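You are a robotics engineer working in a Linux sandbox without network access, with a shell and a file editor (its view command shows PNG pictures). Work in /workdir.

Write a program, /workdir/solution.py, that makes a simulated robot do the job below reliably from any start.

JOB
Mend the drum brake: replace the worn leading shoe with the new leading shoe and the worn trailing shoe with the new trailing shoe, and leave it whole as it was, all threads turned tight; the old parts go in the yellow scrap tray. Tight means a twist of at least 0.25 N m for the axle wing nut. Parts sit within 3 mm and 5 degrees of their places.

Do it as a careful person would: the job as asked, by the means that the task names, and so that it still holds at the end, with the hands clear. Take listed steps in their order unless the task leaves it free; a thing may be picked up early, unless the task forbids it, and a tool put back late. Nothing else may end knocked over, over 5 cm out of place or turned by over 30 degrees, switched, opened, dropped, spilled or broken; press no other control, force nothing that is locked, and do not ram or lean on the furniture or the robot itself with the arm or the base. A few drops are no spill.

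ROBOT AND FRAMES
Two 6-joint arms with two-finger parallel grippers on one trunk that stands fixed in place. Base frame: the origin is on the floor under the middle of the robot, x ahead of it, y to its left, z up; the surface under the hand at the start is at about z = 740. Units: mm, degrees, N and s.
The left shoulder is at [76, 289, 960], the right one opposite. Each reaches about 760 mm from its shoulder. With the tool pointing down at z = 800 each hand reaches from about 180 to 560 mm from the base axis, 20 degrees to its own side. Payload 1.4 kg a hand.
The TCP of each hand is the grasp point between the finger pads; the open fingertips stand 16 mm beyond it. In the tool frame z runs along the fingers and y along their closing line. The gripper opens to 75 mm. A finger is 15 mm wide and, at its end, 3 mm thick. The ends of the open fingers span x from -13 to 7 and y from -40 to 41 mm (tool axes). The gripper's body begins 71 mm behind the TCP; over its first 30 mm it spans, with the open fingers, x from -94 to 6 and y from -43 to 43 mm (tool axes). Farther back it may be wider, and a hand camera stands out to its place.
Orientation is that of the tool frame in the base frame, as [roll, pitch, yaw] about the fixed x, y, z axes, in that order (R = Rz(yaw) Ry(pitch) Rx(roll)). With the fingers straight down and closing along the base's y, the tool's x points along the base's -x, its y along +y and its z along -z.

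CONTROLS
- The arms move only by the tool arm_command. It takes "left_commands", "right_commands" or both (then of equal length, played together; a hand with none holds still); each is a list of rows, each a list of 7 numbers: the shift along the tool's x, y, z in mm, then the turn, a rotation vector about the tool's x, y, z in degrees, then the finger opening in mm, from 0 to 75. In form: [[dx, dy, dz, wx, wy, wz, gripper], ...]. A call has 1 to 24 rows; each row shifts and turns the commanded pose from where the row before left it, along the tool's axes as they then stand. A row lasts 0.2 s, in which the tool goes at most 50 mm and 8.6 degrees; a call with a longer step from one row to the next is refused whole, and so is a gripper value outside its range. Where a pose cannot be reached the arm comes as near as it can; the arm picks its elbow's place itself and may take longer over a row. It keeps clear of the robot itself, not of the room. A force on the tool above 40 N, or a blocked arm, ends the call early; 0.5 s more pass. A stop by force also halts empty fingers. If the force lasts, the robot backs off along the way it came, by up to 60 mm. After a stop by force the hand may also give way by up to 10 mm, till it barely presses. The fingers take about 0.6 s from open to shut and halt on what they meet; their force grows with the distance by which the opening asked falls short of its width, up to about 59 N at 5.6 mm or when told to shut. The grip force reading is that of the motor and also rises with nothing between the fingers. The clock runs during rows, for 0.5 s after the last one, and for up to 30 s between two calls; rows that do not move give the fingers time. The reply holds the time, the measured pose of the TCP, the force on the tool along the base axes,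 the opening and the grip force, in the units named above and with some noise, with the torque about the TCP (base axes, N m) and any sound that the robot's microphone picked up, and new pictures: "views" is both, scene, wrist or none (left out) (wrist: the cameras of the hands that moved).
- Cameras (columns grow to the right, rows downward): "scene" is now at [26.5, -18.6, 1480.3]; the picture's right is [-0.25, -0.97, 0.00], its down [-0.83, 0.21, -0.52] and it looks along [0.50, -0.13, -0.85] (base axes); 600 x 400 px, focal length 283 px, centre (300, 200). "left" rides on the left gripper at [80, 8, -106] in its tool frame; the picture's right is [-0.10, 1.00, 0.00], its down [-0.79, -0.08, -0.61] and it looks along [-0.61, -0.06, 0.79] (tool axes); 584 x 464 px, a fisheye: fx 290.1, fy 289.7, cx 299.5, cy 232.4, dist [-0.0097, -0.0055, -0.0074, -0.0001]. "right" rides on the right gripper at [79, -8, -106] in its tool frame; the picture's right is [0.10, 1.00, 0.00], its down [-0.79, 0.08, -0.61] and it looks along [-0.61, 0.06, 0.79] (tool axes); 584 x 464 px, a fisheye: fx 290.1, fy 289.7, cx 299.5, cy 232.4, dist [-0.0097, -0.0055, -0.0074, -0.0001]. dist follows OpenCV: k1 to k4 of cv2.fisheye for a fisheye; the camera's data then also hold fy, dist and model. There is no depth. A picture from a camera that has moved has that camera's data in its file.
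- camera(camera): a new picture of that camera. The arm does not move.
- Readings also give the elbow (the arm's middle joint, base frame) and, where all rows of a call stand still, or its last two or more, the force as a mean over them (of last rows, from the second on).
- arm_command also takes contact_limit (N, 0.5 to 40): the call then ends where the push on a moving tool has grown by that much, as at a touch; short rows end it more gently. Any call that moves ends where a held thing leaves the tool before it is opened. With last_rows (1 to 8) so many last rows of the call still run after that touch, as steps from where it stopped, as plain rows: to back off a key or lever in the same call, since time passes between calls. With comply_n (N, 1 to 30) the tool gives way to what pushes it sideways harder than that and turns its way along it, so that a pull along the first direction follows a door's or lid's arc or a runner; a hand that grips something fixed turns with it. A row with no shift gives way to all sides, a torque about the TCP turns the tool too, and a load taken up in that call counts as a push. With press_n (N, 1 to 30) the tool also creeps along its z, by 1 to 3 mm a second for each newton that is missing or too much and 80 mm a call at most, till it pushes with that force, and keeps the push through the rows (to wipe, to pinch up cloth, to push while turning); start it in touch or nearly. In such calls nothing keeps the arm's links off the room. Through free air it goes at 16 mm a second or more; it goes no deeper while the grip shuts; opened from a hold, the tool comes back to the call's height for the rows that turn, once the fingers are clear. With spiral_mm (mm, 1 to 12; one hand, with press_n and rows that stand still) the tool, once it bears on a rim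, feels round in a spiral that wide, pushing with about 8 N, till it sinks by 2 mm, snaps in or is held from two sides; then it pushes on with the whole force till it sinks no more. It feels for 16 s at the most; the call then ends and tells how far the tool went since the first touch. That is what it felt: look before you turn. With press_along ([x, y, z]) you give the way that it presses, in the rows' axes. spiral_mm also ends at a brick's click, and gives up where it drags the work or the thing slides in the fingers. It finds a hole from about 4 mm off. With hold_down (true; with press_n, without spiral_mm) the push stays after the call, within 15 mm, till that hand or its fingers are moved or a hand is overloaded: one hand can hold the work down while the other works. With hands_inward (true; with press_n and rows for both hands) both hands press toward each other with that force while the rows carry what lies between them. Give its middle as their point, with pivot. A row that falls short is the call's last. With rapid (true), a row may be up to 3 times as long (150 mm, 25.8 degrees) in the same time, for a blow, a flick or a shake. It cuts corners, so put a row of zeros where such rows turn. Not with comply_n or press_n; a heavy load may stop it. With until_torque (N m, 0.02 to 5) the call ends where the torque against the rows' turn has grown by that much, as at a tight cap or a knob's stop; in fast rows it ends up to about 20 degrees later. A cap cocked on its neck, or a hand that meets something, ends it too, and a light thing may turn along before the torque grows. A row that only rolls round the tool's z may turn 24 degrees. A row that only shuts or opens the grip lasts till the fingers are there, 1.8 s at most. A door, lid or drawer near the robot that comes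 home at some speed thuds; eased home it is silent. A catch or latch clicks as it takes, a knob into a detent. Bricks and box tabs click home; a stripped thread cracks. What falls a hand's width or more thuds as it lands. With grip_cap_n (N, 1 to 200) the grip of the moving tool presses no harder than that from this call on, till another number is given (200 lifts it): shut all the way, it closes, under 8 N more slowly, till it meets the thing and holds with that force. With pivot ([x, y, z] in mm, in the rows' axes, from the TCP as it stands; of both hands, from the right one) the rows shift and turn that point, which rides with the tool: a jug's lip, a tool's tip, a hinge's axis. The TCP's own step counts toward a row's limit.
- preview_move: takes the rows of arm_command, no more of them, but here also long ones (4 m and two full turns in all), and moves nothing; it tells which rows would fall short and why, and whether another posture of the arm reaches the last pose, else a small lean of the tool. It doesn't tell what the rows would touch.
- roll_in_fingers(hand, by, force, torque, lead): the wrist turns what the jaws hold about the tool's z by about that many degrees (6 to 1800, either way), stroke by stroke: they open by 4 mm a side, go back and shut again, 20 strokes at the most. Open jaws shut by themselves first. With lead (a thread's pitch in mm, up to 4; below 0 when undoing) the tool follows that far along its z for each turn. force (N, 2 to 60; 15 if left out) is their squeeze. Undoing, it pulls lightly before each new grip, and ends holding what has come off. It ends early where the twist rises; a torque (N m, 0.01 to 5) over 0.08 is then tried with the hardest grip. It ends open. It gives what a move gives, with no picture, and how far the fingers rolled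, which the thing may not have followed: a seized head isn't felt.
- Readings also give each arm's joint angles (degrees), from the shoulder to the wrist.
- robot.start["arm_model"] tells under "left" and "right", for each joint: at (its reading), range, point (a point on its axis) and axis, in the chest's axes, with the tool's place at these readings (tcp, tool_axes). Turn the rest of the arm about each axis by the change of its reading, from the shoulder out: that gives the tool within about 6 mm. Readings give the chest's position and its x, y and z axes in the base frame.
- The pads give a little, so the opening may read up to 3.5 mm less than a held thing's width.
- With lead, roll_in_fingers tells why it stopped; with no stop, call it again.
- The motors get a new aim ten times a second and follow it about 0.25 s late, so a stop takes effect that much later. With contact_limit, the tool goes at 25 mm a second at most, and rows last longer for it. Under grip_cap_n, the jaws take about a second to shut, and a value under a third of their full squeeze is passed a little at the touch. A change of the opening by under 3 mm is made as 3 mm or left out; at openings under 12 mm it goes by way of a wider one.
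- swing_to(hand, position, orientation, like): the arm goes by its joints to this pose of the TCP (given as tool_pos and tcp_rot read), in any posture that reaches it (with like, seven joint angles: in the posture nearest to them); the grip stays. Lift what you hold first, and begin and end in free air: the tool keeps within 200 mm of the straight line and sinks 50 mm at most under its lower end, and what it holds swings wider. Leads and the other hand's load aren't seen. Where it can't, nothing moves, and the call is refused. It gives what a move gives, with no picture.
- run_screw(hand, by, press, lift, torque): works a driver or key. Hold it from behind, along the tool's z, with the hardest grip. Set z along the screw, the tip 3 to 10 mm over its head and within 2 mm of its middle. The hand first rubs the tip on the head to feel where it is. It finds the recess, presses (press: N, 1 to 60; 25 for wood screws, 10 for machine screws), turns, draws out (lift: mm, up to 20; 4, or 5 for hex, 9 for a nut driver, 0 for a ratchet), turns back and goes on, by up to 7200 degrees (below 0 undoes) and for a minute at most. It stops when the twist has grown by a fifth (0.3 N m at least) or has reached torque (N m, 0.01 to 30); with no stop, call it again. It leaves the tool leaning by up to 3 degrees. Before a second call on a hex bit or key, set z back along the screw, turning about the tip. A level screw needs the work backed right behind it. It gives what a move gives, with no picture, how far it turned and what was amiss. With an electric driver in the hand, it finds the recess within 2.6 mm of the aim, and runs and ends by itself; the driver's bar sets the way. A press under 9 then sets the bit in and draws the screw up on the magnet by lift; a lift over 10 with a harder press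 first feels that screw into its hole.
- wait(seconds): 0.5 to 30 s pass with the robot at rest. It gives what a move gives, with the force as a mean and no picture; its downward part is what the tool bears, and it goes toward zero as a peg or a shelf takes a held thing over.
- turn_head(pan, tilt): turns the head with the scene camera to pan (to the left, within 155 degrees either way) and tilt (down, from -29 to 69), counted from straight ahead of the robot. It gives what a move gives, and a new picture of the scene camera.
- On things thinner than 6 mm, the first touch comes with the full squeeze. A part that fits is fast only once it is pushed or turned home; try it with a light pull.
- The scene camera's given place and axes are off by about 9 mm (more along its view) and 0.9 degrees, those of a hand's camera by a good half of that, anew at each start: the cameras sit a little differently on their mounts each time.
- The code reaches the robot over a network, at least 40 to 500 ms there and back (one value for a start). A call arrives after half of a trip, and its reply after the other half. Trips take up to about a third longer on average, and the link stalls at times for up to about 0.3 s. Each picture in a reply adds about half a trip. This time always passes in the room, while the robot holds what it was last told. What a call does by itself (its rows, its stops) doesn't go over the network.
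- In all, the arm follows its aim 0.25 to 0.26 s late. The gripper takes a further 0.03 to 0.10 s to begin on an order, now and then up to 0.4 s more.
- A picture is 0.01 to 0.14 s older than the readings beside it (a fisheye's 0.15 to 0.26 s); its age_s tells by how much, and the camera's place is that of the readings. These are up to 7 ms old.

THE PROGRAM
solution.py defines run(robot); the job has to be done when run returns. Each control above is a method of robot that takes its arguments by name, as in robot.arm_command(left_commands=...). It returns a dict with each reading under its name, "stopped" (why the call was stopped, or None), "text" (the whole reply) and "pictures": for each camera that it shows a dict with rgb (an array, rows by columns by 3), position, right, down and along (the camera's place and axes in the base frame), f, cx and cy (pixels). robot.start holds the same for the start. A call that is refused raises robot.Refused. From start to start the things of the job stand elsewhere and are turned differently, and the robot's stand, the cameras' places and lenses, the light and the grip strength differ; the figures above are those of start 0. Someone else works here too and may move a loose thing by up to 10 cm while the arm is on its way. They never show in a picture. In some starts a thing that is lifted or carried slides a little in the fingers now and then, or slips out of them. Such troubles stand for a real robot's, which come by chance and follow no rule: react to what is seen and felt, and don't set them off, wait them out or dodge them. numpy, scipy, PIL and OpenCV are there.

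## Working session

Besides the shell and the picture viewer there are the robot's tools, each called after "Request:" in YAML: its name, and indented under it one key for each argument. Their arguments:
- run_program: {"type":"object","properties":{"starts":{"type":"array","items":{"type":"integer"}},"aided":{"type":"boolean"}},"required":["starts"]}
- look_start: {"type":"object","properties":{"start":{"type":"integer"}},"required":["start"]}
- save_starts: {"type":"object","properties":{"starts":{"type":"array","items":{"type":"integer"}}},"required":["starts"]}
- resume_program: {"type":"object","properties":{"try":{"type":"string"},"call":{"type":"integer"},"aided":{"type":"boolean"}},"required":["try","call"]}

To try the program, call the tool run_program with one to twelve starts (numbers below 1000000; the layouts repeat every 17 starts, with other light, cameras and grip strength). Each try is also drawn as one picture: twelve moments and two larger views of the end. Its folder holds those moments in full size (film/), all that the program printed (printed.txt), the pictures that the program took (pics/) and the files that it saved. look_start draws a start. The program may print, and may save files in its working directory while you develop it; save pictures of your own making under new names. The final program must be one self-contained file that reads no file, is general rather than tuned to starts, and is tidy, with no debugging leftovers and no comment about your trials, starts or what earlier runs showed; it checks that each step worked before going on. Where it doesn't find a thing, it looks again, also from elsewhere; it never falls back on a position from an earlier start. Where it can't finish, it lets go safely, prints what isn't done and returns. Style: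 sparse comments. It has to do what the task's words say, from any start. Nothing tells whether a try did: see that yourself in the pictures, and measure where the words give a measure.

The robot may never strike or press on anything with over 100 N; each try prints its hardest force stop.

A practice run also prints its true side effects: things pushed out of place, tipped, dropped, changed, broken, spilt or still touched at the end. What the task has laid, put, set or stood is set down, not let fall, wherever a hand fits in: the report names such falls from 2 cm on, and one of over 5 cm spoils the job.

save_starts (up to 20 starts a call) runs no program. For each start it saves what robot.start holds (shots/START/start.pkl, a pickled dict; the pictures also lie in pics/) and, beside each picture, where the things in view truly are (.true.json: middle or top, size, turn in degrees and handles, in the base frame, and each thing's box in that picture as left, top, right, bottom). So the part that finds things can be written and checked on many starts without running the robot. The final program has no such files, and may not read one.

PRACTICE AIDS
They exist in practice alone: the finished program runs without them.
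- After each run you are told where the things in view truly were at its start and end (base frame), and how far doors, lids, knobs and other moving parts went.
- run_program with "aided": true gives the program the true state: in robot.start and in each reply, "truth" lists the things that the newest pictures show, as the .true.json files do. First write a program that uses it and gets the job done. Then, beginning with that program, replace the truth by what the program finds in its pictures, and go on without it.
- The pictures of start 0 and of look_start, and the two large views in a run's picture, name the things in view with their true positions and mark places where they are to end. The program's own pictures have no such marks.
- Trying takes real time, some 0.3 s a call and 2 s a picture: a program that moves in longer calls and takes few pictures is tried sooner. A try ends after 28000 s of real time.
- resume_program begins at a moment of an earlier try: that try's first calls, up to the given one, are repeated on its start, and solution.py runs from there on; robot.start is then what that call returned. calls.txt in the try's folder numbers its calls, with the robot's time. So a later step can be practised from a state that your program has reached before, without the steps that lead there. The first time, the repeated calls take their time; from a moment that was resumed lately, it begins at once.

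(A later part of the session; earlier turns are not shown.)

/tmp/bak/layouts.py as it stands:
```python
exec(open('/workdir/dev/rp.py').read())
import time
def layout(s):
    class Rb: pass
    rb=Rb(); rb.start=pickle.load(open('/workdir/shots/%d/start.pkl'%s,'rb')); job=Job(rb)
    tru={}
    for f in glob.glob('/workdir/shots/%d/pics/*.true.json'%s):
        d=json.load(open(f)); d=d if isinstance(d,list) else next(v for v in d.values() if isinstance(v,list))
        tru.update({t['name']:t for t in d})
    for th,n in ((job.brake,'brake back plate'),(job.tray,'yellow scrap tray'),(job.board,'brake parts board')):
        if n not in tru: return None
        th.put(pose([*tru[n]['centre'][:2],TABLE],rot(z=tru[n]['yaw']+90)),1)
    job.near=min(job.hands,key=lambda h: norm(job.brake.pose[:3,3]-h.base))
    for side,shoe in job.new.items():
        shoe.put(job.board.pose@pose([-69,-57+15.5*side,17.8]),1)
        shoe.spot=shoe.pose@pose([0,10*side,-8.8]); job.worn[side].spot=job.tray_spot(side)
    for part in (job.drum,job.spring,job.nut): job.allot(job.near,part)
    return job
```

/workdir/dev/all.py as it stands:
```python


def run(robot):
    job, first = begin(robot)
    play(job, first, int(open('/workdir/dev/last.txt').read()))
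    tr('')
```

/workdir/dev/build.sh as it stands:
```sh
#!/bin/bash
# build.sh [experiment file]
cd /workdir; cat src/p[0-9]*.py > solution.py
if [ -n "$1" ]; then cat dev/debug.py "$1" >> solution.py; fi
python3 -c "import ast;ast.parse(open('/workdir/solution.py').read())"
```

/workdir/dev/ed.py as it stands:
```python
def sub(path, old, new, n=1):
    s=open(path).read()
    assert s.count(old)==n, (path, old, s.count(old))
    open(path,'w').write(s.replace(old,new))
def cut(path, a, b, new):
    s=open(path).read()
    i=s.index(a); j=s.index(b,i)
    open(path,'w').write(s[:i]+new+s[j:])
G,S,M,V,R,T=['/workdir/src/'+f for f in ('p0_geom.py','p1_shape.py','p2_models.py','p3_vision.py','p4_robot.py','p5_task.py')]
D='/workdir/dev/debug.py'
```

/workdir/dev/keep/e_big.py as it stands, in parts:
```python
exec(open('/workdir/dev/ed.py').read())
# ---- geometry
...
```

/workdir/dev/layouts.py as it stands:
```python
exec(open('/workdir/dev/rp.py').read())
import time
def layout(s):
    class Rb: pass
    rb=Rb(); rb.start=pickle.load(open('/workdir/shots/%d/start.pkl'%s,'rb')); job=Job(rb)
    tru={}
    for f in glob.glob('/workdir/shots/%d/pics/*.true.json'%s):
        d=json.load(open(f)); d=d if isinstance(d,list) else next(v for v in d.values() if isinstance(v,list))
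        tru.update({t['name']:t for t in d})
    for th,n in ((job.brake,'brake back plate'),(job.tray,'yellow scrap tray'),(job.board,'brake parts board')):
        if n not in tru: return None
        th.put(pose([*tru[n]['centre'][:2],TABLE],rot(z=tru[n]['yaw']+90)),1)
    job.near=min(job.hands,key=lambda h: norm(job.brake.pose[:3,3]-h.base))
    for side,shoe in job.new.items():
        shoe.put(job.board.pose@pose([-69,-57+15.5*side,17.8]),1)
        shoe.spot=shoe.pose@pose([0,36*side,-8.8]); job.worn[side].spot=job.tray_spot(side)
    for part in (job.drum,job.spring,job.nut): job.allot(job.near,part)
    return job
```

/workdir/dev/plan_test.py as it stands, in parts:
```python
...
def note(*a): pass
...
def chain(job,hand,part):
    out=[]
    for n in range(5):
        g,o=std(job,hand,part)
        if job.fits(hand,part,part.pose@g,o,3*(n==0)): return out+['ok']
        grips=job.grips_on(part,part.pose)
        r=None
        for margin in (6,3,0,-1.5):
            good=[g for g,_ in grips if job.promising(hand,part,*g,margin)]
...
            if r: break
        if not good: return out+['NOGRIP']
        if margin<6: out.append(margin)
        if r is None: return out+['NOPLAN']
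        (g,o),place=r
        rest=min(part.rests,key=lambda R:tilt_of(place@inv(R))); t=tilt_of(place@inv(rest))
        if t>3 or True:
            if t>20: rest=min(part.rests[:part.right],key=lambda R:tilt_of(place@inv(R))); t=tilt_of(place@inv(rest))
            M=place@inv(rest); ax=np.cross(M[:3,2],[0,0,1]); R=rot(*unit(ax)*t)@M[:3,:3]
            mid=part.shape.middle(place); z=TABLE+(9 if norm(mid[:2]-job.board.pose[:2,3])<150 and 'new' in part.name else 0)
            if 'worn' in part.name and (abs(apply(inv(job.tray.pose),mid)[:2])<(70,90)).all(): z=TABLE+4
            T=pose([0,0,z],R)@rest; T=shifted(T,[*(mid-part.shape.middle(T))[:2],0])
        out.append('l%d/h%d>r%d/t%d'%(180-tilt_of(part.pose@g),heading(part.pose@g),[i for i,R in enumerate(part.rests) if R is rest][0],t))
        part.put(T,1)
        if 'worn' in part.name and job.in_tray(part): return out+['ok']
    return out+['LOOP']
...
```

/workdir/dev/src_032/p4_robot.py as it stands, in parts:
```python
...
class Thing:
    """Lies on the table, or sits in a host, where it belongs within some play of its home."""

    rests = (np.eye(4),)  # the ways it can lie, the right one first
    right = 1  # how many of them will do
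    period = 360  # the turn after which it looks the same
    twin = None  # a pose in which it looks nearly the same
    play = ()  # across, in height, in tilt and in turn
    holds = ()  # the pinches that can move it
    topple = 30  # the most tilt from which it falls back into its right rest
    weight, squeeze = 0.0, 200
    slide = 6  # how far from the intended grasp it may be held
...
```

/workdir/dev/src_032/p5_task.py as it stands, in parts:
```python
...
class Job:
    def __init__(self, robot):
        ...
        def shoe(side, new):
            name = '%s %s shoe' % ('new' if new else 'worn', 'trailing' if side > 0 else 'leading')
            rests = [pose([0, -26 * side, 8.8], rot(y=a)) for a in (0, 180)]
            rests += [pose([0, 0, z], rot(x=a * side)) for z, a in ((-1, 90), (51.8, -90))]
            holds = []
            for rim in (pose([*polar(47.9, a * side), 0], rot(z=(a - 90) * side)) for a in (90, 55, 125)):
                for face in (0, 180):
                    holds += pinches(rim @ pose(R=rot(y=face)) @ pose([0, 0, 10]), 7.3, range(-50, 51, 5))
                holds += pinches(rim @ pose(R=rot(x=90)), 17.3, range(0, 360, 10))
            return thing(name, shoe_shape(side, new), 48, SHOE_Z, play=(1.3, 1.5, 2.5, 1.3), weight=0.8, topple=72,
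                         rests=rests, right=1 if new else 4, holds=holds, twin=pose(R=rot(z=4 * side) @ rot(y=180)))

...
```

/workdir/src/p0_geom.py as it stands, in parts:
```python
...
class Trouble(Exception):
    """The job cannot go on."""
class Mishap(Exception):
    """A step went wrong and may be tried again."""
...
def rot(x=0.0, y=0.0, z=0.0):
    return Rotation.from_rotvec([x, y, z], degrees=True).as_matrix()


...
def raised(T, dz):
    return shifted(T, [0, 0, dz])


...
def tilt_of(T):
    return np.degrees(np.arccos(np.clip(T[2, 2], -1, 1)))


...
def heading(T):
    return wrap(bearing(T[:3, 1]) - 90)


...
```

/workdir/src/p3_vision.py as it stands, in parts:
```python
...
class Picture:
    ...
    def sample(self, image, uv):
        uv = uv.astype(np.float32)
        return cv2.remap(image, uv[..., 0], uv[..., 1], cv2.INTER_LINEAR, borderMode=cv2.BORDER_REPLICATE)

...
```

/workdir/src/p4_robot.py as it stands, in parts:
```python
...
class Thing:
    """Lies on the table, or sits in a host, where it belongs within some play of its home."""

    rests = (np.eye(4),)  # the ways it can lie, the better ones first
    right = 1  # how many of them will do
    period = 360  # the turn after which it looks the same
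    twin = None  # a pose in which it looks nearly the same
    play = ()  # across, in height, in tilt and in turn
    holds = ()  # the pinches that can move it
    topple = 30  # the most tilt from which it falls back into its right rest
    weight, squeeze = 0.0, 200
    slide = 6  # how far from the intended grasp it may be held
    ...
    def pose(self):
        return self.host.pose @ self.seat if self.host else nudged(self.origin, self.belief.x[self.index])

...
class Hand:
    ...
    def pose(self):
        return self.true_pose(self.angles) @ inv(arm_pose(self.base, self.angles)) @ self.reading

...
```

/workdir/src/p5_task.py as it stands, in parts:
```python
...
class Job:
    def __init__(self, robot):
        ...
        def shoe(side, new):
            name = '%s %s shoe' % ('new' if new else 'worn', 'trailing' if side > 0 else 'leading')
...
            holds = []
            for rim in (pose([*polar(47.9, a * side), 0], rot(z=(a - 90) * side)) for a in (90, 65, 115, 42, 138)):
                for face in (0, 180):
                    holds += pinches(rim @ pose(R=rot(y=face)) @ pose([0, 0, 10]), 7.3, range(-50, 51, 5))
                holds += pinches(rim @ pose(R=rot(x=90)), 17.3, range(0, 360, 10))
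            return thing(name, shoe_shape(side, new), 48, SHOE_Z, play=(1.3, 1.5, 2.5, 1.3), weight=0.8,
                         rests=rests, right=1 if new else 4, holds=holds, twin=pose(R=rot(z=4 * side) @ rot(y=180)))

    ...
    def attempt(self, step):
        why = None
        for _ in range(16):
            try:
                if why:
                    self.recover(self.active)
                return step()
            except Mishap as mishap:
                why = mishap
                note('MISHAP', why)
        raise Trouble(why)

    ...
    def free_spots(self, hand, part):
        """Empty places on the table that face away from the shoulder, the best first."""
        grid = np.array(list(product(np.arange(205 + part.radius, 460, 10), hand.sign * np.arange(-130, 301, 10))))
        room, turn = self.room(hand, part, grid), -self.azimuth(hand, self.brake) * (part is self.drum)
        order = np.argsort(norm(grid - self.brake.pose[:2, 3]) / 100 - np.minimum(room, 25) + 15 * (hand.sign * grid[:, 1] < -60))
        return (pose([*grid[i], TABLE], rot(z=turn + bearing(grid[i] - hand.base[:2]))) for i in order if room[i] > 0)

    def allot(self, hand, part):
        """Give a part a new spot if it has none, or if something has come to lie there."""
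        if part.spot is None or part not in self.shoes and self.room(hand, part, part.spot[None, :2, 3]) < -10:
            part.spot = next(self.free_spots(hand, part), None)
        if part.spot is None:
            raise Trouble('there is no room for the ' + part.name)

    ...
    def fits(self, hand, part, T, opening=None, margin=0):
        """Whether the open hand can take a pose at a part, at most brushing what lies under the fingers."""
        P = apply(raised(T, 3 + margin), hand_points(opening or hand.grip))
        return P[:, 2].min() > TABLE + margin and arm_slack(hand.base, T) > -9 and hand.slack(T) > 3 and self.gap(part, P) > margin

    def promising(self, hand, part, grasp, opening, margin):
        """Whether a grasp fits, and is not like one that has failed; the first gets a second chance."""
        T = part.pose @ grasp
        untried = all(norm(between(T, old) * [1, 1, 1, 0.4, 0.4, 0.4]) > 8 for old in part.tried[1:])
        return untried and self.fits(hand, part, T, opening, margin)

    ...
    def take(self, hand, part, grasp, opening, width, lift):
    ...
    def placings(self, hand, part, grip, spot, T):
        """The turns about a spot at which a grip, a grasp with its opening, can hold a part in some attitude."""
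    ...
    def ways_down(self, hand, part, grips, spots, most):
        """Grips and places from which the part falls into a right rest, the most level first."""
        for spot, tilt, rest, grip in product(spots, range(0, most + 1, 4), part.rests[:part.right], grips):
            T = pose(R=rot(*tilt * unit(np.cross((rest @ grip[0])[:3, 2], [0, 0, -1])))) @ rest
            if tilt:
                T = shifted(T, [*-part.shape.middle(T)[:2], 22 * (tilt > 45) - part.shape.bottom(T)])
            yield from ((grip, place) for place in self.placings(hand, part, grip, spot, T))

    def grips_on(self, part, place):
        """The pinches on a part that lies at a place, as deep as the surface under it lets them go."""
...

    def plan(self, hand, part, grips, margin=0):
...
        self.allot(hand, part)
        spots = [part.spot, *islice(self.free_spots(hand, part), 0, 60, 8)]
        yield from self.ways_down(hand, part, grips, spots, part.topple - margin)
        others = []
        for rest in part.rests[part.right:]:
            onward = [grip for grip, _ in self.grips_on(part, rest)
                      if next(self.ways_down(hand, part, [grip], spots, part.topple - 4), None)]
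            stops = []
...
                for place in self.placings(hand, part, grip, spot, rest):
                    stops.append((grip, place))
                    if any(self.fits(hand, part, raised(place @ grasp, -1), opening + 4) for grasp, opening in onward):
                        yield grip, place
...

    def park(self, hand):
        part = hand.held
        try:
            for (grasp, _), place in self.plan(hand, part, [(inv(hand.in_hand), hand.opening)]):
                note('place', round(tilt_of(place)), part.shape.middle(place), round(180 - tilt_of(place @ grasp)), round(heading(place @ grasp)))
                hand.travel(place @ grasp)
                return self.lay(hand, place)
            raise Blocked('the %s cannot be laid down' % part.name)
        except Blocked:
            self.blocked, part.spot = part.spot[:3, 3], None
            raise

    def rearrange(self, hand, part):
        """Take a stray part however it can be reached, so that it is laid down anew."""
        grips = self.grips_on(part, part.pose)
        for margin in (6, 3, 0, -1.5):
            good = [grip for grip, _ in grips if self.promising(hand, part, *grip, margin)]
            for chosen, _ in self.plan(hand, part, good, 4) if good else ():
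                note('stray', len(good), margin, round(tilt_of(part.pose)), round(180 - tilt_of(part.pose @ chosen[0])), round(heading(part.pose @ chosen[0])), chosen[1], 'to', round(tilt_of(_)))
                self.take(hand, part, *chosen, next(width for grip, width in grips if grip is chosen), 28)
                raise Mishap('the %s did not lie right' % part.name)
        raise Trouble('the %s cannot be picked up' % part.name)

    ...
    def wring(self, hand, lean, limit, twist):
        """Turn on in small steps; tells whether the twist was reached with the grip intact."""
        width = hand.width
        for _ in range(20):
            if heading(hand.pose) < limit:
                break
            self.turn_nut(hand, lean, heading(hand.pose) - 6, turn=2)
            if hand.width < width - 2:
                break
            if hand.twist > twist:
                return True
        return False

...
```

```bash
cd /workdir && cat > /tmp/e.py <<'EOF'
exec(open('/workdir/dev/ed.py').read())
cut(T,"    def plan(self","    def park(self",'''    def plan(self, hand, part, grips, margin=0):
        """Grips and places that leave the part lying right, or else so that a second move can, or else anyhow."""
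        self.allot(hand, part)
        spots = [part.spot, *islice(self.free_spots(hand, part), 0, 60, 8)]
        yield from self.ways_down(hand, part, grips, spots, part.topple - margin)
        others = []
        for rest in part.rests[part.right:]:
            onward = [grip for grip, _ in self.grips_on(part, rest)
                      if next(self.ways_down(hand, part, [grip], spots, part.topple - 4), None)]
            stops = []
            for spot, grip in product(spots[1:] + spots[:1], grips):
                for place in self.placings(hand, part, grip, spot, rest):
                    stops.append((grip, place))
                    if any(self.fits(hand, part, raised(place @ grasp, -1), opening + 4) for grasp, opening in onward):
                        yield grip, place
            others += random.sample(stops, len(stops))
        yield from others

''')
cut(T,"        for margin in (6, 3, 0, -1.5):","        raise Trouble('the %s cannot be picked up'",'''        for margin in (6, 3, 0, -1.5):
            good = [grip for grip, _ in grips if self.promising(hand, part, *grip, margin)]
            for chosen, _ in self.plan(hand, part, good, 4) if good else ():
                note('stray', len(good), margin, round(tilt_of(part.pose)), round(180 - tilt_of(part.pose @ chosen[0])), round(heading(part.pose @ chosen[0])), chosen[1], 'to', round(tilt_of(_)))
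                self.take(hand, part, *chosen, next(width for grip, width in grips if grip is chosen), 28)
                raise Mishap('the %s did not lie right' % part.name)
''')
sub(T,"""            rests = [pose([0, -26 * side, 8.8], rot(y=a)) for a in (0, 180)]
            rests += [pose([0, 0, z], rot(x=a * side)) for z, a in ((-1, 90), (51.8, -90))]
""","""            flat = pose([0, -26 * side, 8.8])
            rests = [flat, pose([0, 0, -1], rot(x=90 * side)), pose([0, 0, 51.8], rot(x=-90 * side)), flat @ pose(R=rot(y=180))]
""")
sub(R,"# the ways it can lie, the right one first","# the ways it can lie, the better ones first")
P='/workdir/dev/plan_test.py'
cut(P,"        for margin in (6,3,0,-1.5):","        (g,o),place=r","""        r=None
        for margin in (6,3,0,-1.5):
            good=[g for g,_ in grips if job.promising(hand,part,*g,margin)]
            r=next(job.plan(hand,part,good,4),None) if good else None
            if r: break
        if not good: return out+['NOGRIP']
        if margin<6: out.append(margin)
        if r is None: return out+['NOPLAN']
""")
EOF
python3 /tmp/e.py; export OMP_NUM_THREADS=1 OPENBLAS_NUM_THREADS=1; (K=5 python3 dev/plan_test.py 1 8 nut > /tmp/a.txt 2>&1 & K=3 python3 dev/plan_test.py 2 12 "new leading shoe" > /tmp/b.txt 2>&1; wait); cat /tmp/a.txt /tmp/b.txt
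```

```text
nut l rest 5 [379. 197.] 18 brake [485.  77.] ['l40/h107>r4/t0', 'l0/h-26>r1/t0', 'l24/h-11>r0/t15', 'ok'] 8s
nut l rest 5 [348. 260.] -61 brake [485.  77.] ['l14/h-61>r5/t0', 'l40/h-42>r4/t0', 'l0/h-101>r1/t0', 'l24/h-11>r0/t15', 'ok'] 17s
nut r rest 5 [ 374. -257.] -79 brake [512. -91.] ['l19/h100>r5/t0', 'l24/h136>r5/t0', 'l40/h42>r4/t0', 'l0/h0>r1/t0', 'l24/h-105>r0/t19', 'LOOP'] 31s
nut l rest 5 [415. 139.] 169 brake [512.  18.] ['l4/h-100>r5/t0', 'l35/h-83>r4/t0', 'l0/h-53>r1/t0', 'l25/h-8>r0/t15', 'ok'] 25s
nut r rest 5 [ 321. -293.] 41 brake [512. -91.] ['l34/h-49>r4/t0', 'l0/h72>r1/t0', 'l24/h-105>r0/t19', 'ok'] 12s
nut l rest 5 [357. 175.] 33 brake [485.  77.] ['l45/h-56>r4/t0', 'l4/h55>r1/t0', 'l30/h-56>r0/t7', 'ok'] 9s
nut l rest 5 [395. 264.] 103 brake [512.  18.] ['l35/h13>r4/t0', 'l0/h90>r1/t0', 'l25/h-8>r0/t15', 'ok'] 15s
nut r rest 5 [358.  10.] -151 brake [503. -84.] ['l30/h29>r5/t0', 'l4/h178>r5/t0', 'l20/h-61>r5/t0', 'l5/h32>r5/t0', 'l15/h43>r5/t0', 'LOOP'] 39s
[((5, 'LOOP'), 2), ((5, 'ok'), 6)]
new leading shoe l rest 3 [515. 173.] 65 brake [485.  27.] ['l30/h89>r3/t0', 'l10/h27>r3/t0', 'l15/h-57>r3/t0', 'l15/h-57>r3/t0', 'l30/h55>r1/t0', 'LOOP'] 32s
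new leading shoe l rest 3 [477.  89.] -144 brake [503. -84.] ['l35/h61>r1/t0', 'l35/h-55>r0/t15', 'l0/h-119>r0/t0', 'ok'] 2s
new leading shoe l rest 3 [435. 241.] 173 brake [485.  77.] ['l45/h-138>r2/t0', 'l22/h0>r0/t19', 'ok'] 3s
new leading shoe l rest 3 [499. 127.] -159 brake [492. -31.] ['l34/h21>r3/t0', 'l29/h99>r1/t0', 'l0/h15>r0/t19', 'ok'] 27s
new leading shoe l rest 3 [480. 260.] -113 brake [520.  93.] ['l30/h91>r1/t0', 'l38/h-47>r0/t15', 'l0/h-105>r0/t0', 'ok'] 3s
new leading shoe l rest 3 [448.  52.] 132 brake [506. -80.] ['l39/h84>r1/t0', 'l0/h-148>r0/t19', 'ok'] 2s
new leading shoe l rest 3 [452.  42.] -19 brake [503. -84.] ['l4/h-44>r3/t0', 'l29/h-113>r1/t0', 'l0/h15>r0/t19', 'ok'] 19s
new leading shoe l rest 3 [580. 133.] 146 brake [512.  18.] ['l40/h98>r1/t0', 'l5/h11>r0/t19', 'l0/h45>r0/t0', 'ok'] 4s
new leading shoe l rest 3 [441. 149.] 149 brake [485.  27.] ['l0/h16>r3/t0', 'l0/h35>r3/t0', 'l39/h-123>r1/t0', 'l38/h-45>r0/t15', 'ok'] 18s
new leading shoe l rest 3 [429. 231.] -175 brake [520.  93.] ['l30/h30>r1/t0', 'l38/h-47>r0/t15', 'l0/h-105>r0/t0', 'ok'] 3s
new leading shoe l rest 3 [500. 277.] -165 brake [520.  93.] ['l4/h-9>r3/t0', 'l45/h-116>r2/t0', 'l21/h-77>r0/t19', 'ok'] 13s
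new leading shoe l rest 3 [527. 156.] 141 brake [512.  18.] ['l20/h8>r3/t0', 'l30/h12>r3/t0', 'l25/h-111>r3/t0', 'l29/h65>r1/t0', 'l5/h-3>r0/t19', 'LOOP'] 34s
[((3, 'LOOP'), 2), ((3, 'ok'), 10)]
```

```bash
cd /workdir && cat > /tmp/e.py <<'EOF'
exec(open('/workdir/dev/ed.py').read())
sub(T,"for _ in range(16):","for _ in range(20):")
sub('/workdir/dev/all.py',"int(open('/workdir/dev/last.txt').read())","99")
EOF
python3 /tmp/e.py; rm -rf dev/src_034; cp -r src dev/src_034; dev/build.sh dev/all.py; cat dev/sum.sh
```

```text
#!/bin/bash
# short digest of a run's printed.txt
for d in "$@"; do echo "=== $d $(grep -E ' cal ' $d/printed.txt | awk '{printf "%s ",$3}')"; grep -E "STEP|!!|MISHAP|FAILED|MISS|NOTHELD|NONE|height|stray|place [^0]|place 0 [^0]|seat|slide|Trace|Error|search .*@[0-9]{3}" $d/printed.txt | grep -v "torque grew" | sed "s/arm_command {'stopped': 'stopped in//; s/; the commanded pose.*//; s/, approached as far as the arm can//; s/^\(STEP [0-9]*\) .*@\([0-9]*\).*/\1@\2/; s/ @[0-9]*$//" | cut -c1-130 | sed 's/^ *//' | uniq | head -${N:-70} | tr '\n' ';' | sed 's/  */ /g; s/\[ /[/g; s/height /h/g; s/slide /sl/g; s/STEP /|/g'; echo; awk '/ sup /{for(i=1;i<=NF;i++) if($i=="sup" && $(i+1)<0.6) printf "%s:%s %s %s %s; ", $1,$3,$4,$(i+1),$NF}' $d/printed.txt; echo; done
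```

Request:
run_program:
  starts: [400,401,402,403,404,405,406,407,408,409,410,411]

```text
start 400: the program ran to its end; ended at 1414 s after 732 calls; force stops 0; side effects: none; picture: runs/034_start400/film.png
truly, at the start (base frame, mm): brake back plate middle [514.0, 13.0, 798.0], turned -88.0 degrees; new leading shoe middle [475.0, 196.0, 758.0], turned -90.0 degrees; new trailing shoe middle [475.0, 278.0, 758.0], turned 90.0 degrees; brake drum middle [514.0, 13.0, 807.0], turned -88.0 degrees; axle wing nut middle [514.0, 13.0, 849.0], turned -88.0 degrees; tray top [542.0, -283.0, 744.0], turned -66.0 degrees; yellow scrap tray middle [542.0, -283.0, 757.0], turned -66.0 degrees; brake parts board middle [545.0, 292.0, 749.0], turned -90.0 degrees
truly, at the end (base frame, mm): brake back plate middle [514.0, 13.0, 798.0], turned -88.0 degrees; brake drum middle [514.0, 13.0, 807.0], turned -88.0 degrees; axle wing nut middle [514.0, 13.0, 849.0], turned -19.0 degrees; worn leading shoe middle [555.0, -323.0, 753.0], turned -66.0 degrees; worn trailing shoe middle [526.0, -248.0, 753.0], turned 115.0 degrees; tray top [542.0, -283.0, 744.0], turned -66.0 degrees; yellow scrap tray middle [542.0, -283.0, 757.0], turned -66.0 degrees; brake parts board middle [545.0, 292.0, 749.0], turned -90.0 degrees

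start 401: the program ran to its end; ended at 1212 s after 652 calls; force stops 0; side effects: none; picture: runs/034_start401/film.png
truly, at the start (base frame, mm): brake back plate middle [502.0, 67.0, 798.0], turned -86.0 degrees; new leading shoe middle [474.0, 246.0, 758.0], turned -90.0 degrees; new trailing shoe middle [474.0, 328.0, 758.0], turned 90.0 degrees; brake drum middle [502.0, 67.0, 807.0], turned -86.0 degrees; axle wing nut middle [502.0, 67.0, 849.0], turned -86.0 degrees; tray top [492.0, -244.0, 744.0], turned -81.0 degrees; yellow scrap tray middle [492.0, -244.0, 757.0], turned -81.0 degrees; brake parts board middle [545.0, 342.0, 749.0], turned -90.0 degrees
truly, at the end (base frame, mm): brake back plate middle [502.0, 67.0, 798.0], turned -86.0 degrees; brake drum middle [502.0, 67.0, 807.0], turned -87.0 degrees; axle wing nut middle [502.0, 67.0, 849.0], turned -14.0 degrees; worn leading shoe middle [496.0, -285.0, 753.0], turned -80.0 degrees; worn trailing shoe middle [481.0, -208.0, 753.0], turned 99.0 degrees; tray top [492.0, -244.0, 744.0], turned -81.0 degrees; yellow scrap tray middle [492.0, -244.0, 757.0], turned -81.0 degrees; brake parts board middle [545.0, 342.0, 749.0], turned -90.0 degrees

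start 402: the program ran to its end; ended at 1353 s after 695 calls; force stops 0; side effects: none; picture: runs/034_start402/film.png
truly, at the start (base frame, mm): brake back plate middle [520.0, 93.0, 798.0], turned -84.0 degrees; new leading shoe middle [474.0, 296.0, 758.0], turned -90.0 degrees; new trailing shoe middle [474.0, 378.0, 758.0], turned 90.0 degrees; brake drum middle [520.0, 93.0, 807.0], turned -84.0 degrees; axle wing nut middle [520.0, 93.0, 849.0], turned -84.0 degrees; tray top [525.0, -167.0, 744.0], turned -52.0 degrees; yellow scrap tray middle [525.0, -167.0, 757.0], turned -52.0 degrees; brake parts board middle [545.0, 392.0, 749.0], turned -90.0 degrees
truly, at the end (base frame, mm): brake back plate middle [520.0, 93.0, 798.0], turned -84.0 degrees; brake drum middle [520.0, 93.0, 807.0], turned -84.0 degrees; axle wing nut middle [520.0, 93.0, 849.0], turned -11.0 degrees; worn leading shoe middle [550.0, -198.0, 753.0], turned -52.0 degrees; worn trailing shoe middle [499.0, -136.0, 753.0], turned 128.0 degrees; tray top [525.0, -167.0, 744.0], turned -52.0 degrees; brake parts board middle [545.0, 392.0, 749.0], turned -90.0 degrees; yellow scrap tray middle [525.0, -167.0, 757.0], turned -52.0 degrees

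start 403: the program ran to its end; ended at 1619 s after 745 calls; force stops 0; side effects: none; picture: runs/034_start403/film.png
truly, at the start (base frame, mm): brake back plate middle [508.0, 35.0, 798.0], turned -81.0 degrees; new leading shoe middle [480.0, 259.0, 758.0], turned -91.0 degrees; new trailing shoe middle [481.0, 342.0, 758.0], turned 89.0 degrees; brake drum middle [508.0, 35.0, 807.0], turned -81.0 degrees; axle wing nut middle [508.0, 35.0, 849.0], turned -81.0 degrees; tray top [468.0, -204.0, 744.0], turned -115.0 degrees; yellow scrap tray middle [468.0, -204.0, 757.0], turned -115.0 degrees; brake parts board middle [551.0, 355.0, 749.0], turned -91.0 degrees
truly, at the end (base frame, mm): brake back plate middle [508.0, 35.0, 798.0], turned -81.0 degrees; brake drum middle [508.0, 35.0, 807.0], turned -81.0 degrees; axle wing nut middle [508.0, 35.0, 849.0], turned -17.0 degrees; worn leading shoe middle [449.0, -239.0, 753.0], turned -114.0 degrees; worn trailing shoe middle [482.0, -166.0, 753.0], turned 65.0 degrees; tray top [468.0, -204.0, 744.0], turned -115.0 degrees; yellow scrap tray middle [468.0, -204.0, 757.0], turned -115.0 degrees; brake parts board middle [551.0, 355.0, 749.0], turned -91.0 degrees

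start 404: the program ran to its end; ended at 1329 s after 681 calls; force stops 0; side effects: none; picture: runs/034_start404/film.png
truly, at the start (base frame, mm): brake back plate middle [512.0, 18.0, 798.0], turned -95.0 degrees; new leading shoe middle [475.0, 196.0, 758.0], turned -90.0 degrees; new trailing shoe middle [475.0, 278.0, 758.0], turned 90.0 degrees; brake drum middle [512.0, 18.0, 807.0], turned -95.0 degrees; axle wing nut middle [512.0, 18.0, 849.0], turned -95.0 degrees; tray top [467.0, -282.0, 744.0], turned -59.0 degrees; yellow scrap tray middle [467.0, -282.0, 757.0], turned -59.0 degrees; brake parts board middle [545.0, 292.0, 749.0], turned -90.0 degrees
truly, at the end (base frame, mm): brake back plate middle [512.0, 18.0, 798.0], turned -95.0 degrees; brake drum middle [512.0, 18.0, 807.0], turned -96.0 degrees; axle wing nut middle [512.0, 18.0, 849.0], turned -23.0 degrees; worn leading shoe middle [483.0, -315.0, 753.0], turned -58.0 degrees; worn trailing shoe middle [445.0, -248.0, 753.0], turned 121.0 degrees; tray top [467.0, -282.0, 744.0], turned -59.0 degrees; yellow scrap tray middle [467.0, -282.0, 757.0], turned -59.0 degrees; brake parts board middle [545.0, 292.0, 749.0], turned -90.0 degrees

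start 405: the program ran to its end; ended at 1313 s after 669 calls; force stops 0; side effects: none; picture: runs/034_start405/film.png
truly, at the start (base frame, mm): brake back plate middle [485.0, 27.0, 798.0], turned -90.0 degrees; new leading shoe middle [474.0, 196.0, 758.0], turned -90.0 degrees; new trailing shoe middle [474.0, 278.0, 758.0], turned 90.0 degrees; brake drum middle [485.0, 27.0, 807.0], turned -90.0 degrees; axle wing nut middle [485.0, 27.0, 849.0], turned -90.0 degrees; tray top [444.0, -267.0, 744.0], turned -120.0 degrees; yellow scrap tray middle [444.0, -267.0, 757.0], turned -120.0 degrees; brake parts board middle [545.0, 292.0, 749.0], turned -90.0 degrees
truly, at the end (base frame, mm): brake back plate middle [485.0, 27.0, 798.0], turned -90.0 degrees; brake drum middle [485.0, 27.0, 807.0], turned -90.0 degrees; axle wing nut middle [485.0, 27.0, 849.0], turned -20.0 degrees; worn leading shoe middle [425.0, -300.0, 753.0], turned 180.0 degrees; worn trailing shoe middle [461.0, -232.0, 753.0], turned 60.0 degrees; tray top [444.0, -267.0, 744.0], turned -120.0 degrees; yellow scrap tray middle [444.0, -267.0, 757.0], turned -120.0 degrees; brake parts board middle [545.0, 292.0, 749.0], turned -90.0 degrees

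start 406: the program ran to its end; ended at 1257 s after 676 calls; force stops 0; side effects: none; picture: runs/034_start406/film.png
truly, at the start (base frame, mm): brake back plate middle [495.0, -56.0, 798.0], turned -86.0 degrees; new leading shoe middle [475.0, 146.0, 758.0], turned -90.0 degrees; new trailing shoe middle [475.0, 228.0, 758.0], turned 90.0 degrees; brake drum middle [495.0, -56.0, 807.0], turned -86.0 degrees; axle wing nut middle [495.0, -56.0, 849.0], turned -86.0 degrees; tray top [481.0, -296.0, 744.0], turned -78.0 degrees; yellow scrap tray middle [481.0, -296.0, 757.0], turned -78.0 degrees; brake parts board middle [545.0, 242.0, 749.0], turned -90.0 degrees
truly, at the end (base frame, mm): brake back plate middle [495.0, -56.0, 798.0], turned -86.0 degrees; new leading shoe middle [497.0, -82.0, 785.0], turned -86.0 degrees; new trailing shoe middle [493.0, -29.0, 785.0], turned 93.0 degrees; red horseshoe spring middle [499.0, -55.0, 785.0], turned -86.0 degrees; brake drum middle [495.0, -56.0, 807.0], turned -86.0 degrees; axle wing nut middle [495.0, -56.0, 849.0], turned 43.0 degrees; worn leading shoe middle [486.0, -336.0, 753.0], turned -77.0 degrees; worn trailing shoe middle [471.0, -257.0, 753.0], turned 103.0 degrees; tray top [481.0, -296.0, 744.0], turned -78.0 degrees; yellow scrap tray middle [481.0, -296.0, 757.0], turned -78.0 degrees; brake parts board middle [545.0, 242.0, 749.0], turned -90.0 degrees

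start 407: the program ran to its end; ended at 1348 s after 669 calls; force stops 0; side effects: none; picture: runs/034_start407/film.png
truly, at the start (base frame, mm): brake back plate middle [524.0, 70.0, 798.0], turned -86.0 degrees; new leading shoe middle [475.0, 246.0, 758.0], turned -90.0 degrees; new trailing shoe middle [475.0, 328.0, 758.0], turned 90.0 degrees; brake drum middle [524.0, 70.0, 807.0], turned -86.0 degrees; axle wing nut middle [524.0, 70.0, 849.0], turned -86.0 degrees; tray top [487.0, -157.0, 744.0], turned -101.0 degrees; yellow scrap tray middle [487.0, -157.0, 757.0], turned -101.0 degrees; brake parts board middle [545.0, 342.0, 749.0], turned -90.0 degrees
truly, at the end (base frame, mm): brake back plate middle [524.0, 70.0, 798.0], turned -86.0 degrees; brake drum middle [524.0, 70.0, 807.0], turned -86.0 degrees; axle wing nut middle [524.0, 70.0, 849.0], turned -12.0 degrees; worn leading shoe middle [476.0, -195.0, 753.0], turned -101.0 degrees; worn trailing shoe middle [490.0, -123.0, 753.0], turned 79.0 degrees; tray top [487.0, -157.0, 744.0], turned -101.0 degrees; brake parts board middle [545.0, 342.0, 749.0], turned -90.0 degrees; yellow scrap tray middle [487.0, -157.0, 757.0], turned -101.0 degrees

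start 408: the program ran to its end; ended at 1345 s after 671 calls; force stops 0; side effects: none; picture: runs/034_start408/film.png
truly, at the start (base frame, mm): brake back plate middle [492.0, -31.0, 798.0], turned -92.0 degrees; new leading shoe middle [475.0, 146.0, 758.0], turned -90.0 degrees; new trailing shoe middle [475.0, 228.0, 758.0], turned 90.0 degrees; brake drum middle [492.0, -31.0, 807.0], turned -92.0 degrees; axle wing nut middle [492.0, -31.0, 849.0], turned -92.0 degrees; tray top [490.0, -319.0, 744.0], turned -117.0 degrees; yellow scrap tray middle [490.0, -319.0, 757.0], turned -117.0 degrees; brake parts board middle [545.0, 242.0, 749.0], turned -90.0 degrees
truly, at the end (base frame, mm): brake back plate middle [492.0, -31.0, 798.0], turned -92.0 degrees; new leading shoe middle [491.0, -57.0, 785.0], turned -91.0 degrees; new trailing shoe middle [493.0, -4.0, 785.0], turned 88.0 degrees; red horseshoe spring middle [496.0, -31.0, 785.0], turned -92.0 degrees; brake drum middle [492.0, -31.0, 807.0], turned -92.0 degrees; axle wing nut middle [492.0, -31.0, 849.0], turned 43.0 degrees; worn leading shoe middle [469.0, -354.0, 753.0], turned -116.0 degrees; worn trailing shoe middle [508.0, -282.0, 753.0], turned 63.0 degrees; tray top [490.0, -319.0, 744.0], turned -117.0 degrees; yellow scrap tray middle [490.0, -319.0, 757.0], turned -117.0 degrees; brake parts board middle [545.0, 242.0, 749.0], turned -90.0 degrees

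start 409: the program ran to its end; ended at 1548 s after 783 calls; force stops 0; side effects: none; picture: runs/034_start409/film.png
truly, at the start (base frame, mm): brake back plate middle [521.0, 19.0, 798.0], turned -84.0 degrees; new leading shoe middle [475.0, 196.0, 758.0], turned -90.0 degrees; new trailing shoe middle [475.0, 278.0, 758.0], turned 90.0 degrees; brake drum middle [521.0, 19.0, 807.0], turned -84.0 degrees; axle wing nut middle [521.0, 19.0, 849.0], turned -84.0 degrees; tray top [480.0, -281.0, 744.0], turned -68.0 degrees; yellow scrap tray middle [480.0, -281.0, 757.0], turned -68.0 degrees; brake parts board middle [545.0, 292.0, 749.0], turned -90.0 degrees
truly, at the end (base frame, mm): brake back plate middle [521.0, 19.0, 798.0], turned -84.0 degrees; brake drum middle [521.0, 19.0, 807.0], turned -84.0 degrees; axle wing nut middle [521.0, 19.0, 849.0], turned -21.0 degrees; worn leading shoe middle [492.0, -320.0, 753.0], turned -67.0 degrees; worn trailing shoe middle [464.0, -246.0, 753.0], turned 112.0 degrees; tray top [480.0, -281.0, 744.0], turned -68.0 degrees; yellow scrap tray middle [480.0, -281.0, 757.0], turned -68.0 degrees; brake parts board middle [545.0, 292.0, 749.0], turned -90.0 degrees

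start 410: the program ran to its end; ended at 1303 s after 676 calls; force stops 0; side effects: none; picture: runs/034_start410/film.png
truly, at the start (base frame, mm): brake back plate middle [530.0, 68.0, 798.0], turned -88.0 degrees; new leading shoe middle [476.0, 261.0, 758.0], turned -91.0 degrees; new trailing shoe middle [478.0, 343.0, 758.0], turned 89.0 degrees; brake drum middle [530.0, 68.0, 807.0], turned -88.0 degrees; axle wing nut middle [530.0, 68.0, 849.0], turned -88.0 degrees; tray top [493.0, -240.0, 744.0], turned -102.0 degrees; yellow scrap tray middle [493.0, -240.0, 757.0], turned -102.0 degrees; brake parts board middle [549.0, 356.0, 749.0], turned -91.0 degrees
truly, at the end (base frame, mm): brake back plate middle [530.0, 68.0, 798.0], turned -88.0 degrees; brake drum middle [530.0, 68.0, 807.0], turned -88.0 degrees; axle wing nut middle [530.0, 68.0, 849.0], turned -12.0 degrees; worn leading shoe middle [485.0, -283.0, 753.0], turned -101.0 degrees; worn trailing shoe middle [502.0, -201.0, 753.0], turned 79.0 degrees; tray top [493.0, -240.0, 744.0], turned -102.0 degrees; yellow scrap tray middle [493.0, -240.0, 757.0], turned -102.0 degrees; brake parts board middle [549.0, 356.0, 749.0], turned -91.0 degrees

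start 411: the program ran to its end; ended at 1323 s after 652 calls; force stops 0; side effects: none; picture: runs/034_start411/film.png
truly, at the start (base frame, mm): brake back plate middle [506.0, -80.0, 798.0], turned -91.0 degrees; new leading shoe middle [477.0, 144.0, 758.0], turned -91.0 degrees; new trailing shoe middle [478.0, 227.0, 758.0], turned 89.0 degrees; brake drum middle [506.0, -80.0, 807.0], turned -91.0 degrees; axle wing nut middle [506.0, -80.0, 849.0], turned -91.0 degrees; tray top [436.0, -314.0, 744.0], turned -104.0 degrees; yellow scrap tray middle [436.0, -314.0, 757.0], turned -104.0 degrees; brake parts board middle [549.0, 240.0, 749.0], turned -91.0 degrees
truly, at the end (base frame, mm): brake back plate middle [506.0, -80.0, 798.0], turned -91.0 degrees; new leading shoe middle [505.0, -107.0, 785.0], turned -90.0 degrees; new trailing shoe middle [505.0, -54.0, 785.0], turned 90.0 degrees; red horseshoe spring middle [509.0, -81.0, 785.0], turned -91.0 degrees; brake drum middle [506.0, -80.0, 807.0], turned -90.0 degrees; axle wing nut middle [506.0, -80.0, 849.0], turned 40.0 degrees; worn leading shoe middle [424.0, -354.0, 753.0], turned -104.0 degrees; worn trailing shoe middle [442.0, -275.0, 753.0], turned 75.0 degrees; tray top [436.0, -314.0, 744.0], turned -104.0 degrees; yellow scrap tray middle [436.0, -314.0, 757.0], turned -104.0 degrees; brake parts board middle [549.0, 240.0, 749.0], turned -91.0 degrees
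```

```bash
cd /workdir && sed -i 's/printed.txt/notes.txt/g' dev/sum.sh && for d in runs/034_*; do echo "== $d: $(cat $d/printed.txt | tr '\n' ' ' | cut -c1-200)"; grep -E "MISHAP|FAILED|MISS|NOTHELD|stray|heard|!!" $d/notes.txt | grep -v "torque grew\|torque against" | cut -c1-150 | head -12; grep "seat" $d/notes.txt | tr '\n' ';' | sed 's/  */ /g'; echo; grep " turn " $d/notes.txt | tail -1; done
```

```text
== runs/034_start400: 
   100 l MISS drum sup 0.04 sh 1.00 d [-0.4  0.2 -0.1 -0.  -0.   0. ] at [347.3   8.9   0.3] [  0.1   0.  -11.9] @447
    MISHAP the drum was not where it had been @454
    stray 30 6 1 1 -11 66.5 to 0 @466
    MISHAP the drum did not lie right @479
 seat [ 0.3 -0. 45.3 0.5 0. -0.4] @308; seat [ 0.2 -0.2 45.7 -0.9 -0.5 0.2] @394; seat [-0.5 -0.2 50.3 0.2 0.3 0.1] @441; seat [ 0.8 -0.5 48.2 -1.4 -1. -0.2] @460; seat [-0.1 -0.4 44.8 0.1 0.2 1. ] @463; seat [ 0.5 -0.3 44.8 -1. -0. -0.2] @466; seat [ 0.6 -0.6 48.6 -1.1 -0.9 -0.7] @494; seat [-0.1 -0.4 44.6 -0.1 0.2 1.1] @497; seat [ 0.5 -0.4 44.6 -1. -0.2 -0. ] @500; seat [-0.4 0.3 37.3 0. 0.1 -0.1] @544; seat [ 0.7 0.1 106.2 0.2 -0.6 -3.9] @581;
    turn -48 -2 18.0 0.51 False 97.07 @728
== runs/034_start401: 
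    MISHAP the worn leading shoe has slid in the fingers @247
    MISHAP the worn trailing shoe has slid in the fingers @321
 seat [ 0.4 0.3 44.4 0.3 -0.6 0.3] @262; seat [ 0.1 0.1 45.5 0.1 -0.1 -0.3] @301; seat [ 0.6 0.4 44.9 1. -0.6 -0.3] @337; seat [ 0. -0.1 44.9 0. -0.1 0.1] @381; seat [-0.1 -0.1 49.8 -0. -0.2 -0. ] @424; seat [ 0.1 0. 37. 0. -0. 0. ] @462; seat [ -0.5 -0.1 106.6 0.3 0.1 -2.2] @505;
    turn -44 -2 17.8 0.52 False 96.93 @648
== runs/034_start402: 
    MISHAP the grip on the worn trailing shoe is wrong @333
 seat [ 0.3 -0.1 45.1 0. -0.1 -0.4] @307; seat [ 0.2 1.6 43.5 -0.1 -0.4 -2.8] @339; seat [ 0.6 0.2 44.3 0.2 0.3 -0.3] @342; seat [ 0.5 -0.3 44.5 -0. 0.1 0.1] @423; seat [-0. -0.3 49.5 0. -0. 0.4] @463; seat [-0. -0. 36.9 -0. 0.2 -0.1] @504; seat [ -0.3 0.1 106.6 0.3 0.6 -1.1] @544;
    turn -41 -2 17.8 0.51 False 97.07 @691
== runs/034_start403: 
    MISHAP the nut does not go in @489
    MISHAP the nut does not go in @535
 seat [ 0.4 -0.2 44.9 0.2 0. -0.1] @301; seat [ 0. -0. 45.5 -0.4 -0.4 0.1] @375; seat [-0.3 -0.2 50.2 0.4 -0.8 0.1] @412; seat [ 0. 0. 37. -0. -0.2 0. ] @456; seat [ -0.1 -0.3 106.4 -0.8 0.9 171.3] @592;
    turn -47 -2 17.6 0.53 False 97.0 @741
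== runs/034_start404: 
 seat [-0.1 -0.1 45.2 0. 0.2 -0.2] @333; seat [-0.4 -0. 45.9 -0.7 0. -0.2] @407; seat [-0.2 0.1 50.1 -0.5 -0.5 0. ] @444; seat [-0.3 0.1 37.2 0. 0.1 -0.3] @487; seat [ 0.1 -0. 106.6 0.2 2.3 179.3] @525;
    turn -51 -2 17.8 0.55 False 96.82 @677
== runs/034_start405: 
  !! call 243 arm_command {'stopped': 'stopped in row 5 (right hand): the held thing left the tool; the commanded pose is now the measured one'}
    MISHAP stopped in row 5 (right hand): the held thing left the tool; the commanded pose is now the measured one @243
    stray 48 6 180 0 75 20.3 to 180 @259
    MISHAP the worn leading shoe did not lie right @276
 seat None @249; seat [ 0.4 0.7 43.7 -0.1 -1.6 -0.6] @259; seat [ 0. 0.2 44.5 0.3 -1.4 -0.1] @291; seat [ 0.4 -0.1 45. -0.2 -0.5 -0.3] @330; seat [ 0.1 0.1 45.3 -0. -0.2 0.3] @402; seat [-0.6 0. 50.3 -1. -0.7 -0.2] @437; seat [-0.3 0.1 37.2 -0. 0.1 -0.2] @475; seat [ 0.5 0.2 106.3 -0.7 -0.4 177.2] @514;
    turn -51 -2 17.7 0.51 False 97.07 @665
== runs/034_start406: 
 seat [ 0.2 -0.2 44.8 0.1 -0. -0.1] @321; seat [ 0.1 0.1 45.2 0.1 -0.5 0.4] @399; seat [-0.2 0.3 50.3 -0.3 -0.1 -0.7] @446; seat [-0.2 -0.2 37.2 -0. 0.1 0.2] @490; seat [ -1. 0.2 106.7 2. 1.3 54.7] @527;
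    turn 15 -2 18.0 0.52 False 97.23 @672
== runs/034_start407: 
    MISHAP the worn trailing shoe has slid in the fingers @336
 seat [-0.2 0.1 45.5 -0.1 0. 0.3] @320; seat [ 0.4 0. 45. 0.1 -0.3 0.3] @352; seat [ 0.2 -0.1 45.1 -0.3 -0.2 0.1] @398; seat [-0. 0.1 50. -0.4 -0.1 -0.3] @438; seat [-0.4 0.1 37.1 0.1 0.2 -0.3] @476; seat [ 0.2 0.1 106.6 0. 0.5 0.6] @518;
    turn -41 -2 18.2 0.55 False 96.98 @665
== runs/034_start408: 
 seat [ 0.1 -0.1 44.9 -0.2 -0. -0.3] @307; seat [-0.2 0.1 45.6 -0.2 -0.3 0.2] @387; seat [-0.4 -0.1 50.3 -0. -0.3 -0.5] @428; seat [-0.3 -0.1 37.2 0. 0.1 0.3] @466; seat [ -0.1 -0.4 106.6 0. 0.6 63.6] @506;
    turn 12 -2 17.8 0.53 False 97.61 @667
== runs/034_start409: 
   74 l MISS new trailing shoe sup 0.03 sh 0.90 d [-0.4 -0.1 -0.2 -0.  -0.   0. ] at [477.2 250.9  17.9] [-0.4 -0.1 -0.4] @347
    MISHAP the new trailing shoe was not where it had been @363
  !! call 424 arm_command {'stopped': 'stopped in row 14 (left hand): the held thing left the tool; the commanded pose is now the measured one'}
    MISHAP stopped in row 14 (left hand): the held thing left the tool; the commanded pose is now the measured one @424
    stray 8 6 19 15 -4 58 to 13 @443
    MISHAP the spring did not lie right @455
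    MISHAP the nut does not go in @582
 seat [-0.4 0.2 45.4 -0.5 0.3 -0.4] @310; seat [-0.2 0.5 46.3 0.2 -0. -0.5] @369; seat [-0.1 0.2 46.4 -0.8 -0.6 0.1] @407; seat [ -3.1 -7.3 46.9 -9.5 15.2 -10.6] @430; seat [-0.3 0.5 45.9 -0.3 0.7 -0.7] @440; seat [ 0.2 -0.3 45.7 -1.4 -0.6 0.2] @443; seat [-0.7 0.5 45.9 -0.4 -0.1 0.1] @470; seat [ 0.3 -0.3 45.7 -1.4 -0.6 0.3] @473; seat [-0.3 -0.4 50.6 -0.1 -0.2 0. ] @508; seat [-0.1 0.1 37.1 -0. -0. 0.1] @548; seat [ 0.8 -0.2 105.9 -0.4 0.7 171.5] @631;
    turn -51 -2 17.8 0.69 False 96.55 @779
== runs/034_start410: 
 seat [ 0.4 -0.3 44.9 0.1 0.1 -0.5] @320; seat [ 0. -0. 45.2 -0.1 -0.1 0.1] @407; seat [-0.1 -0.2 50. 0.3 0.1 0.1] @447; seat [-0.2 0.1 37. 0. 0.2 -0.3] @490; seat [ 0.3 -0.1 106.5 1.3 0.3 -178.5] @528;
    turn -42 -2 17.9 0.51 False 97.03 @672
== runs/034_start411: 
 seat [ 0.1 0.1 45.1 -0.2 -0.1 -0.1] @304; seat [-0.3 0.2 45.5 -0.1 -0.1 0.2] @377; seat [-0.4 -0.1 50.2 -1. -0.4 -1. ] @420; seat [-0.1 0. 37. -0.1 0.1 0.5] @458; seat [ 0.4 -0.5 106.4 -0.5 -0.7 58.2] @501;
    turn 8 -2 17.6 0.54 False 97.3 @648
```

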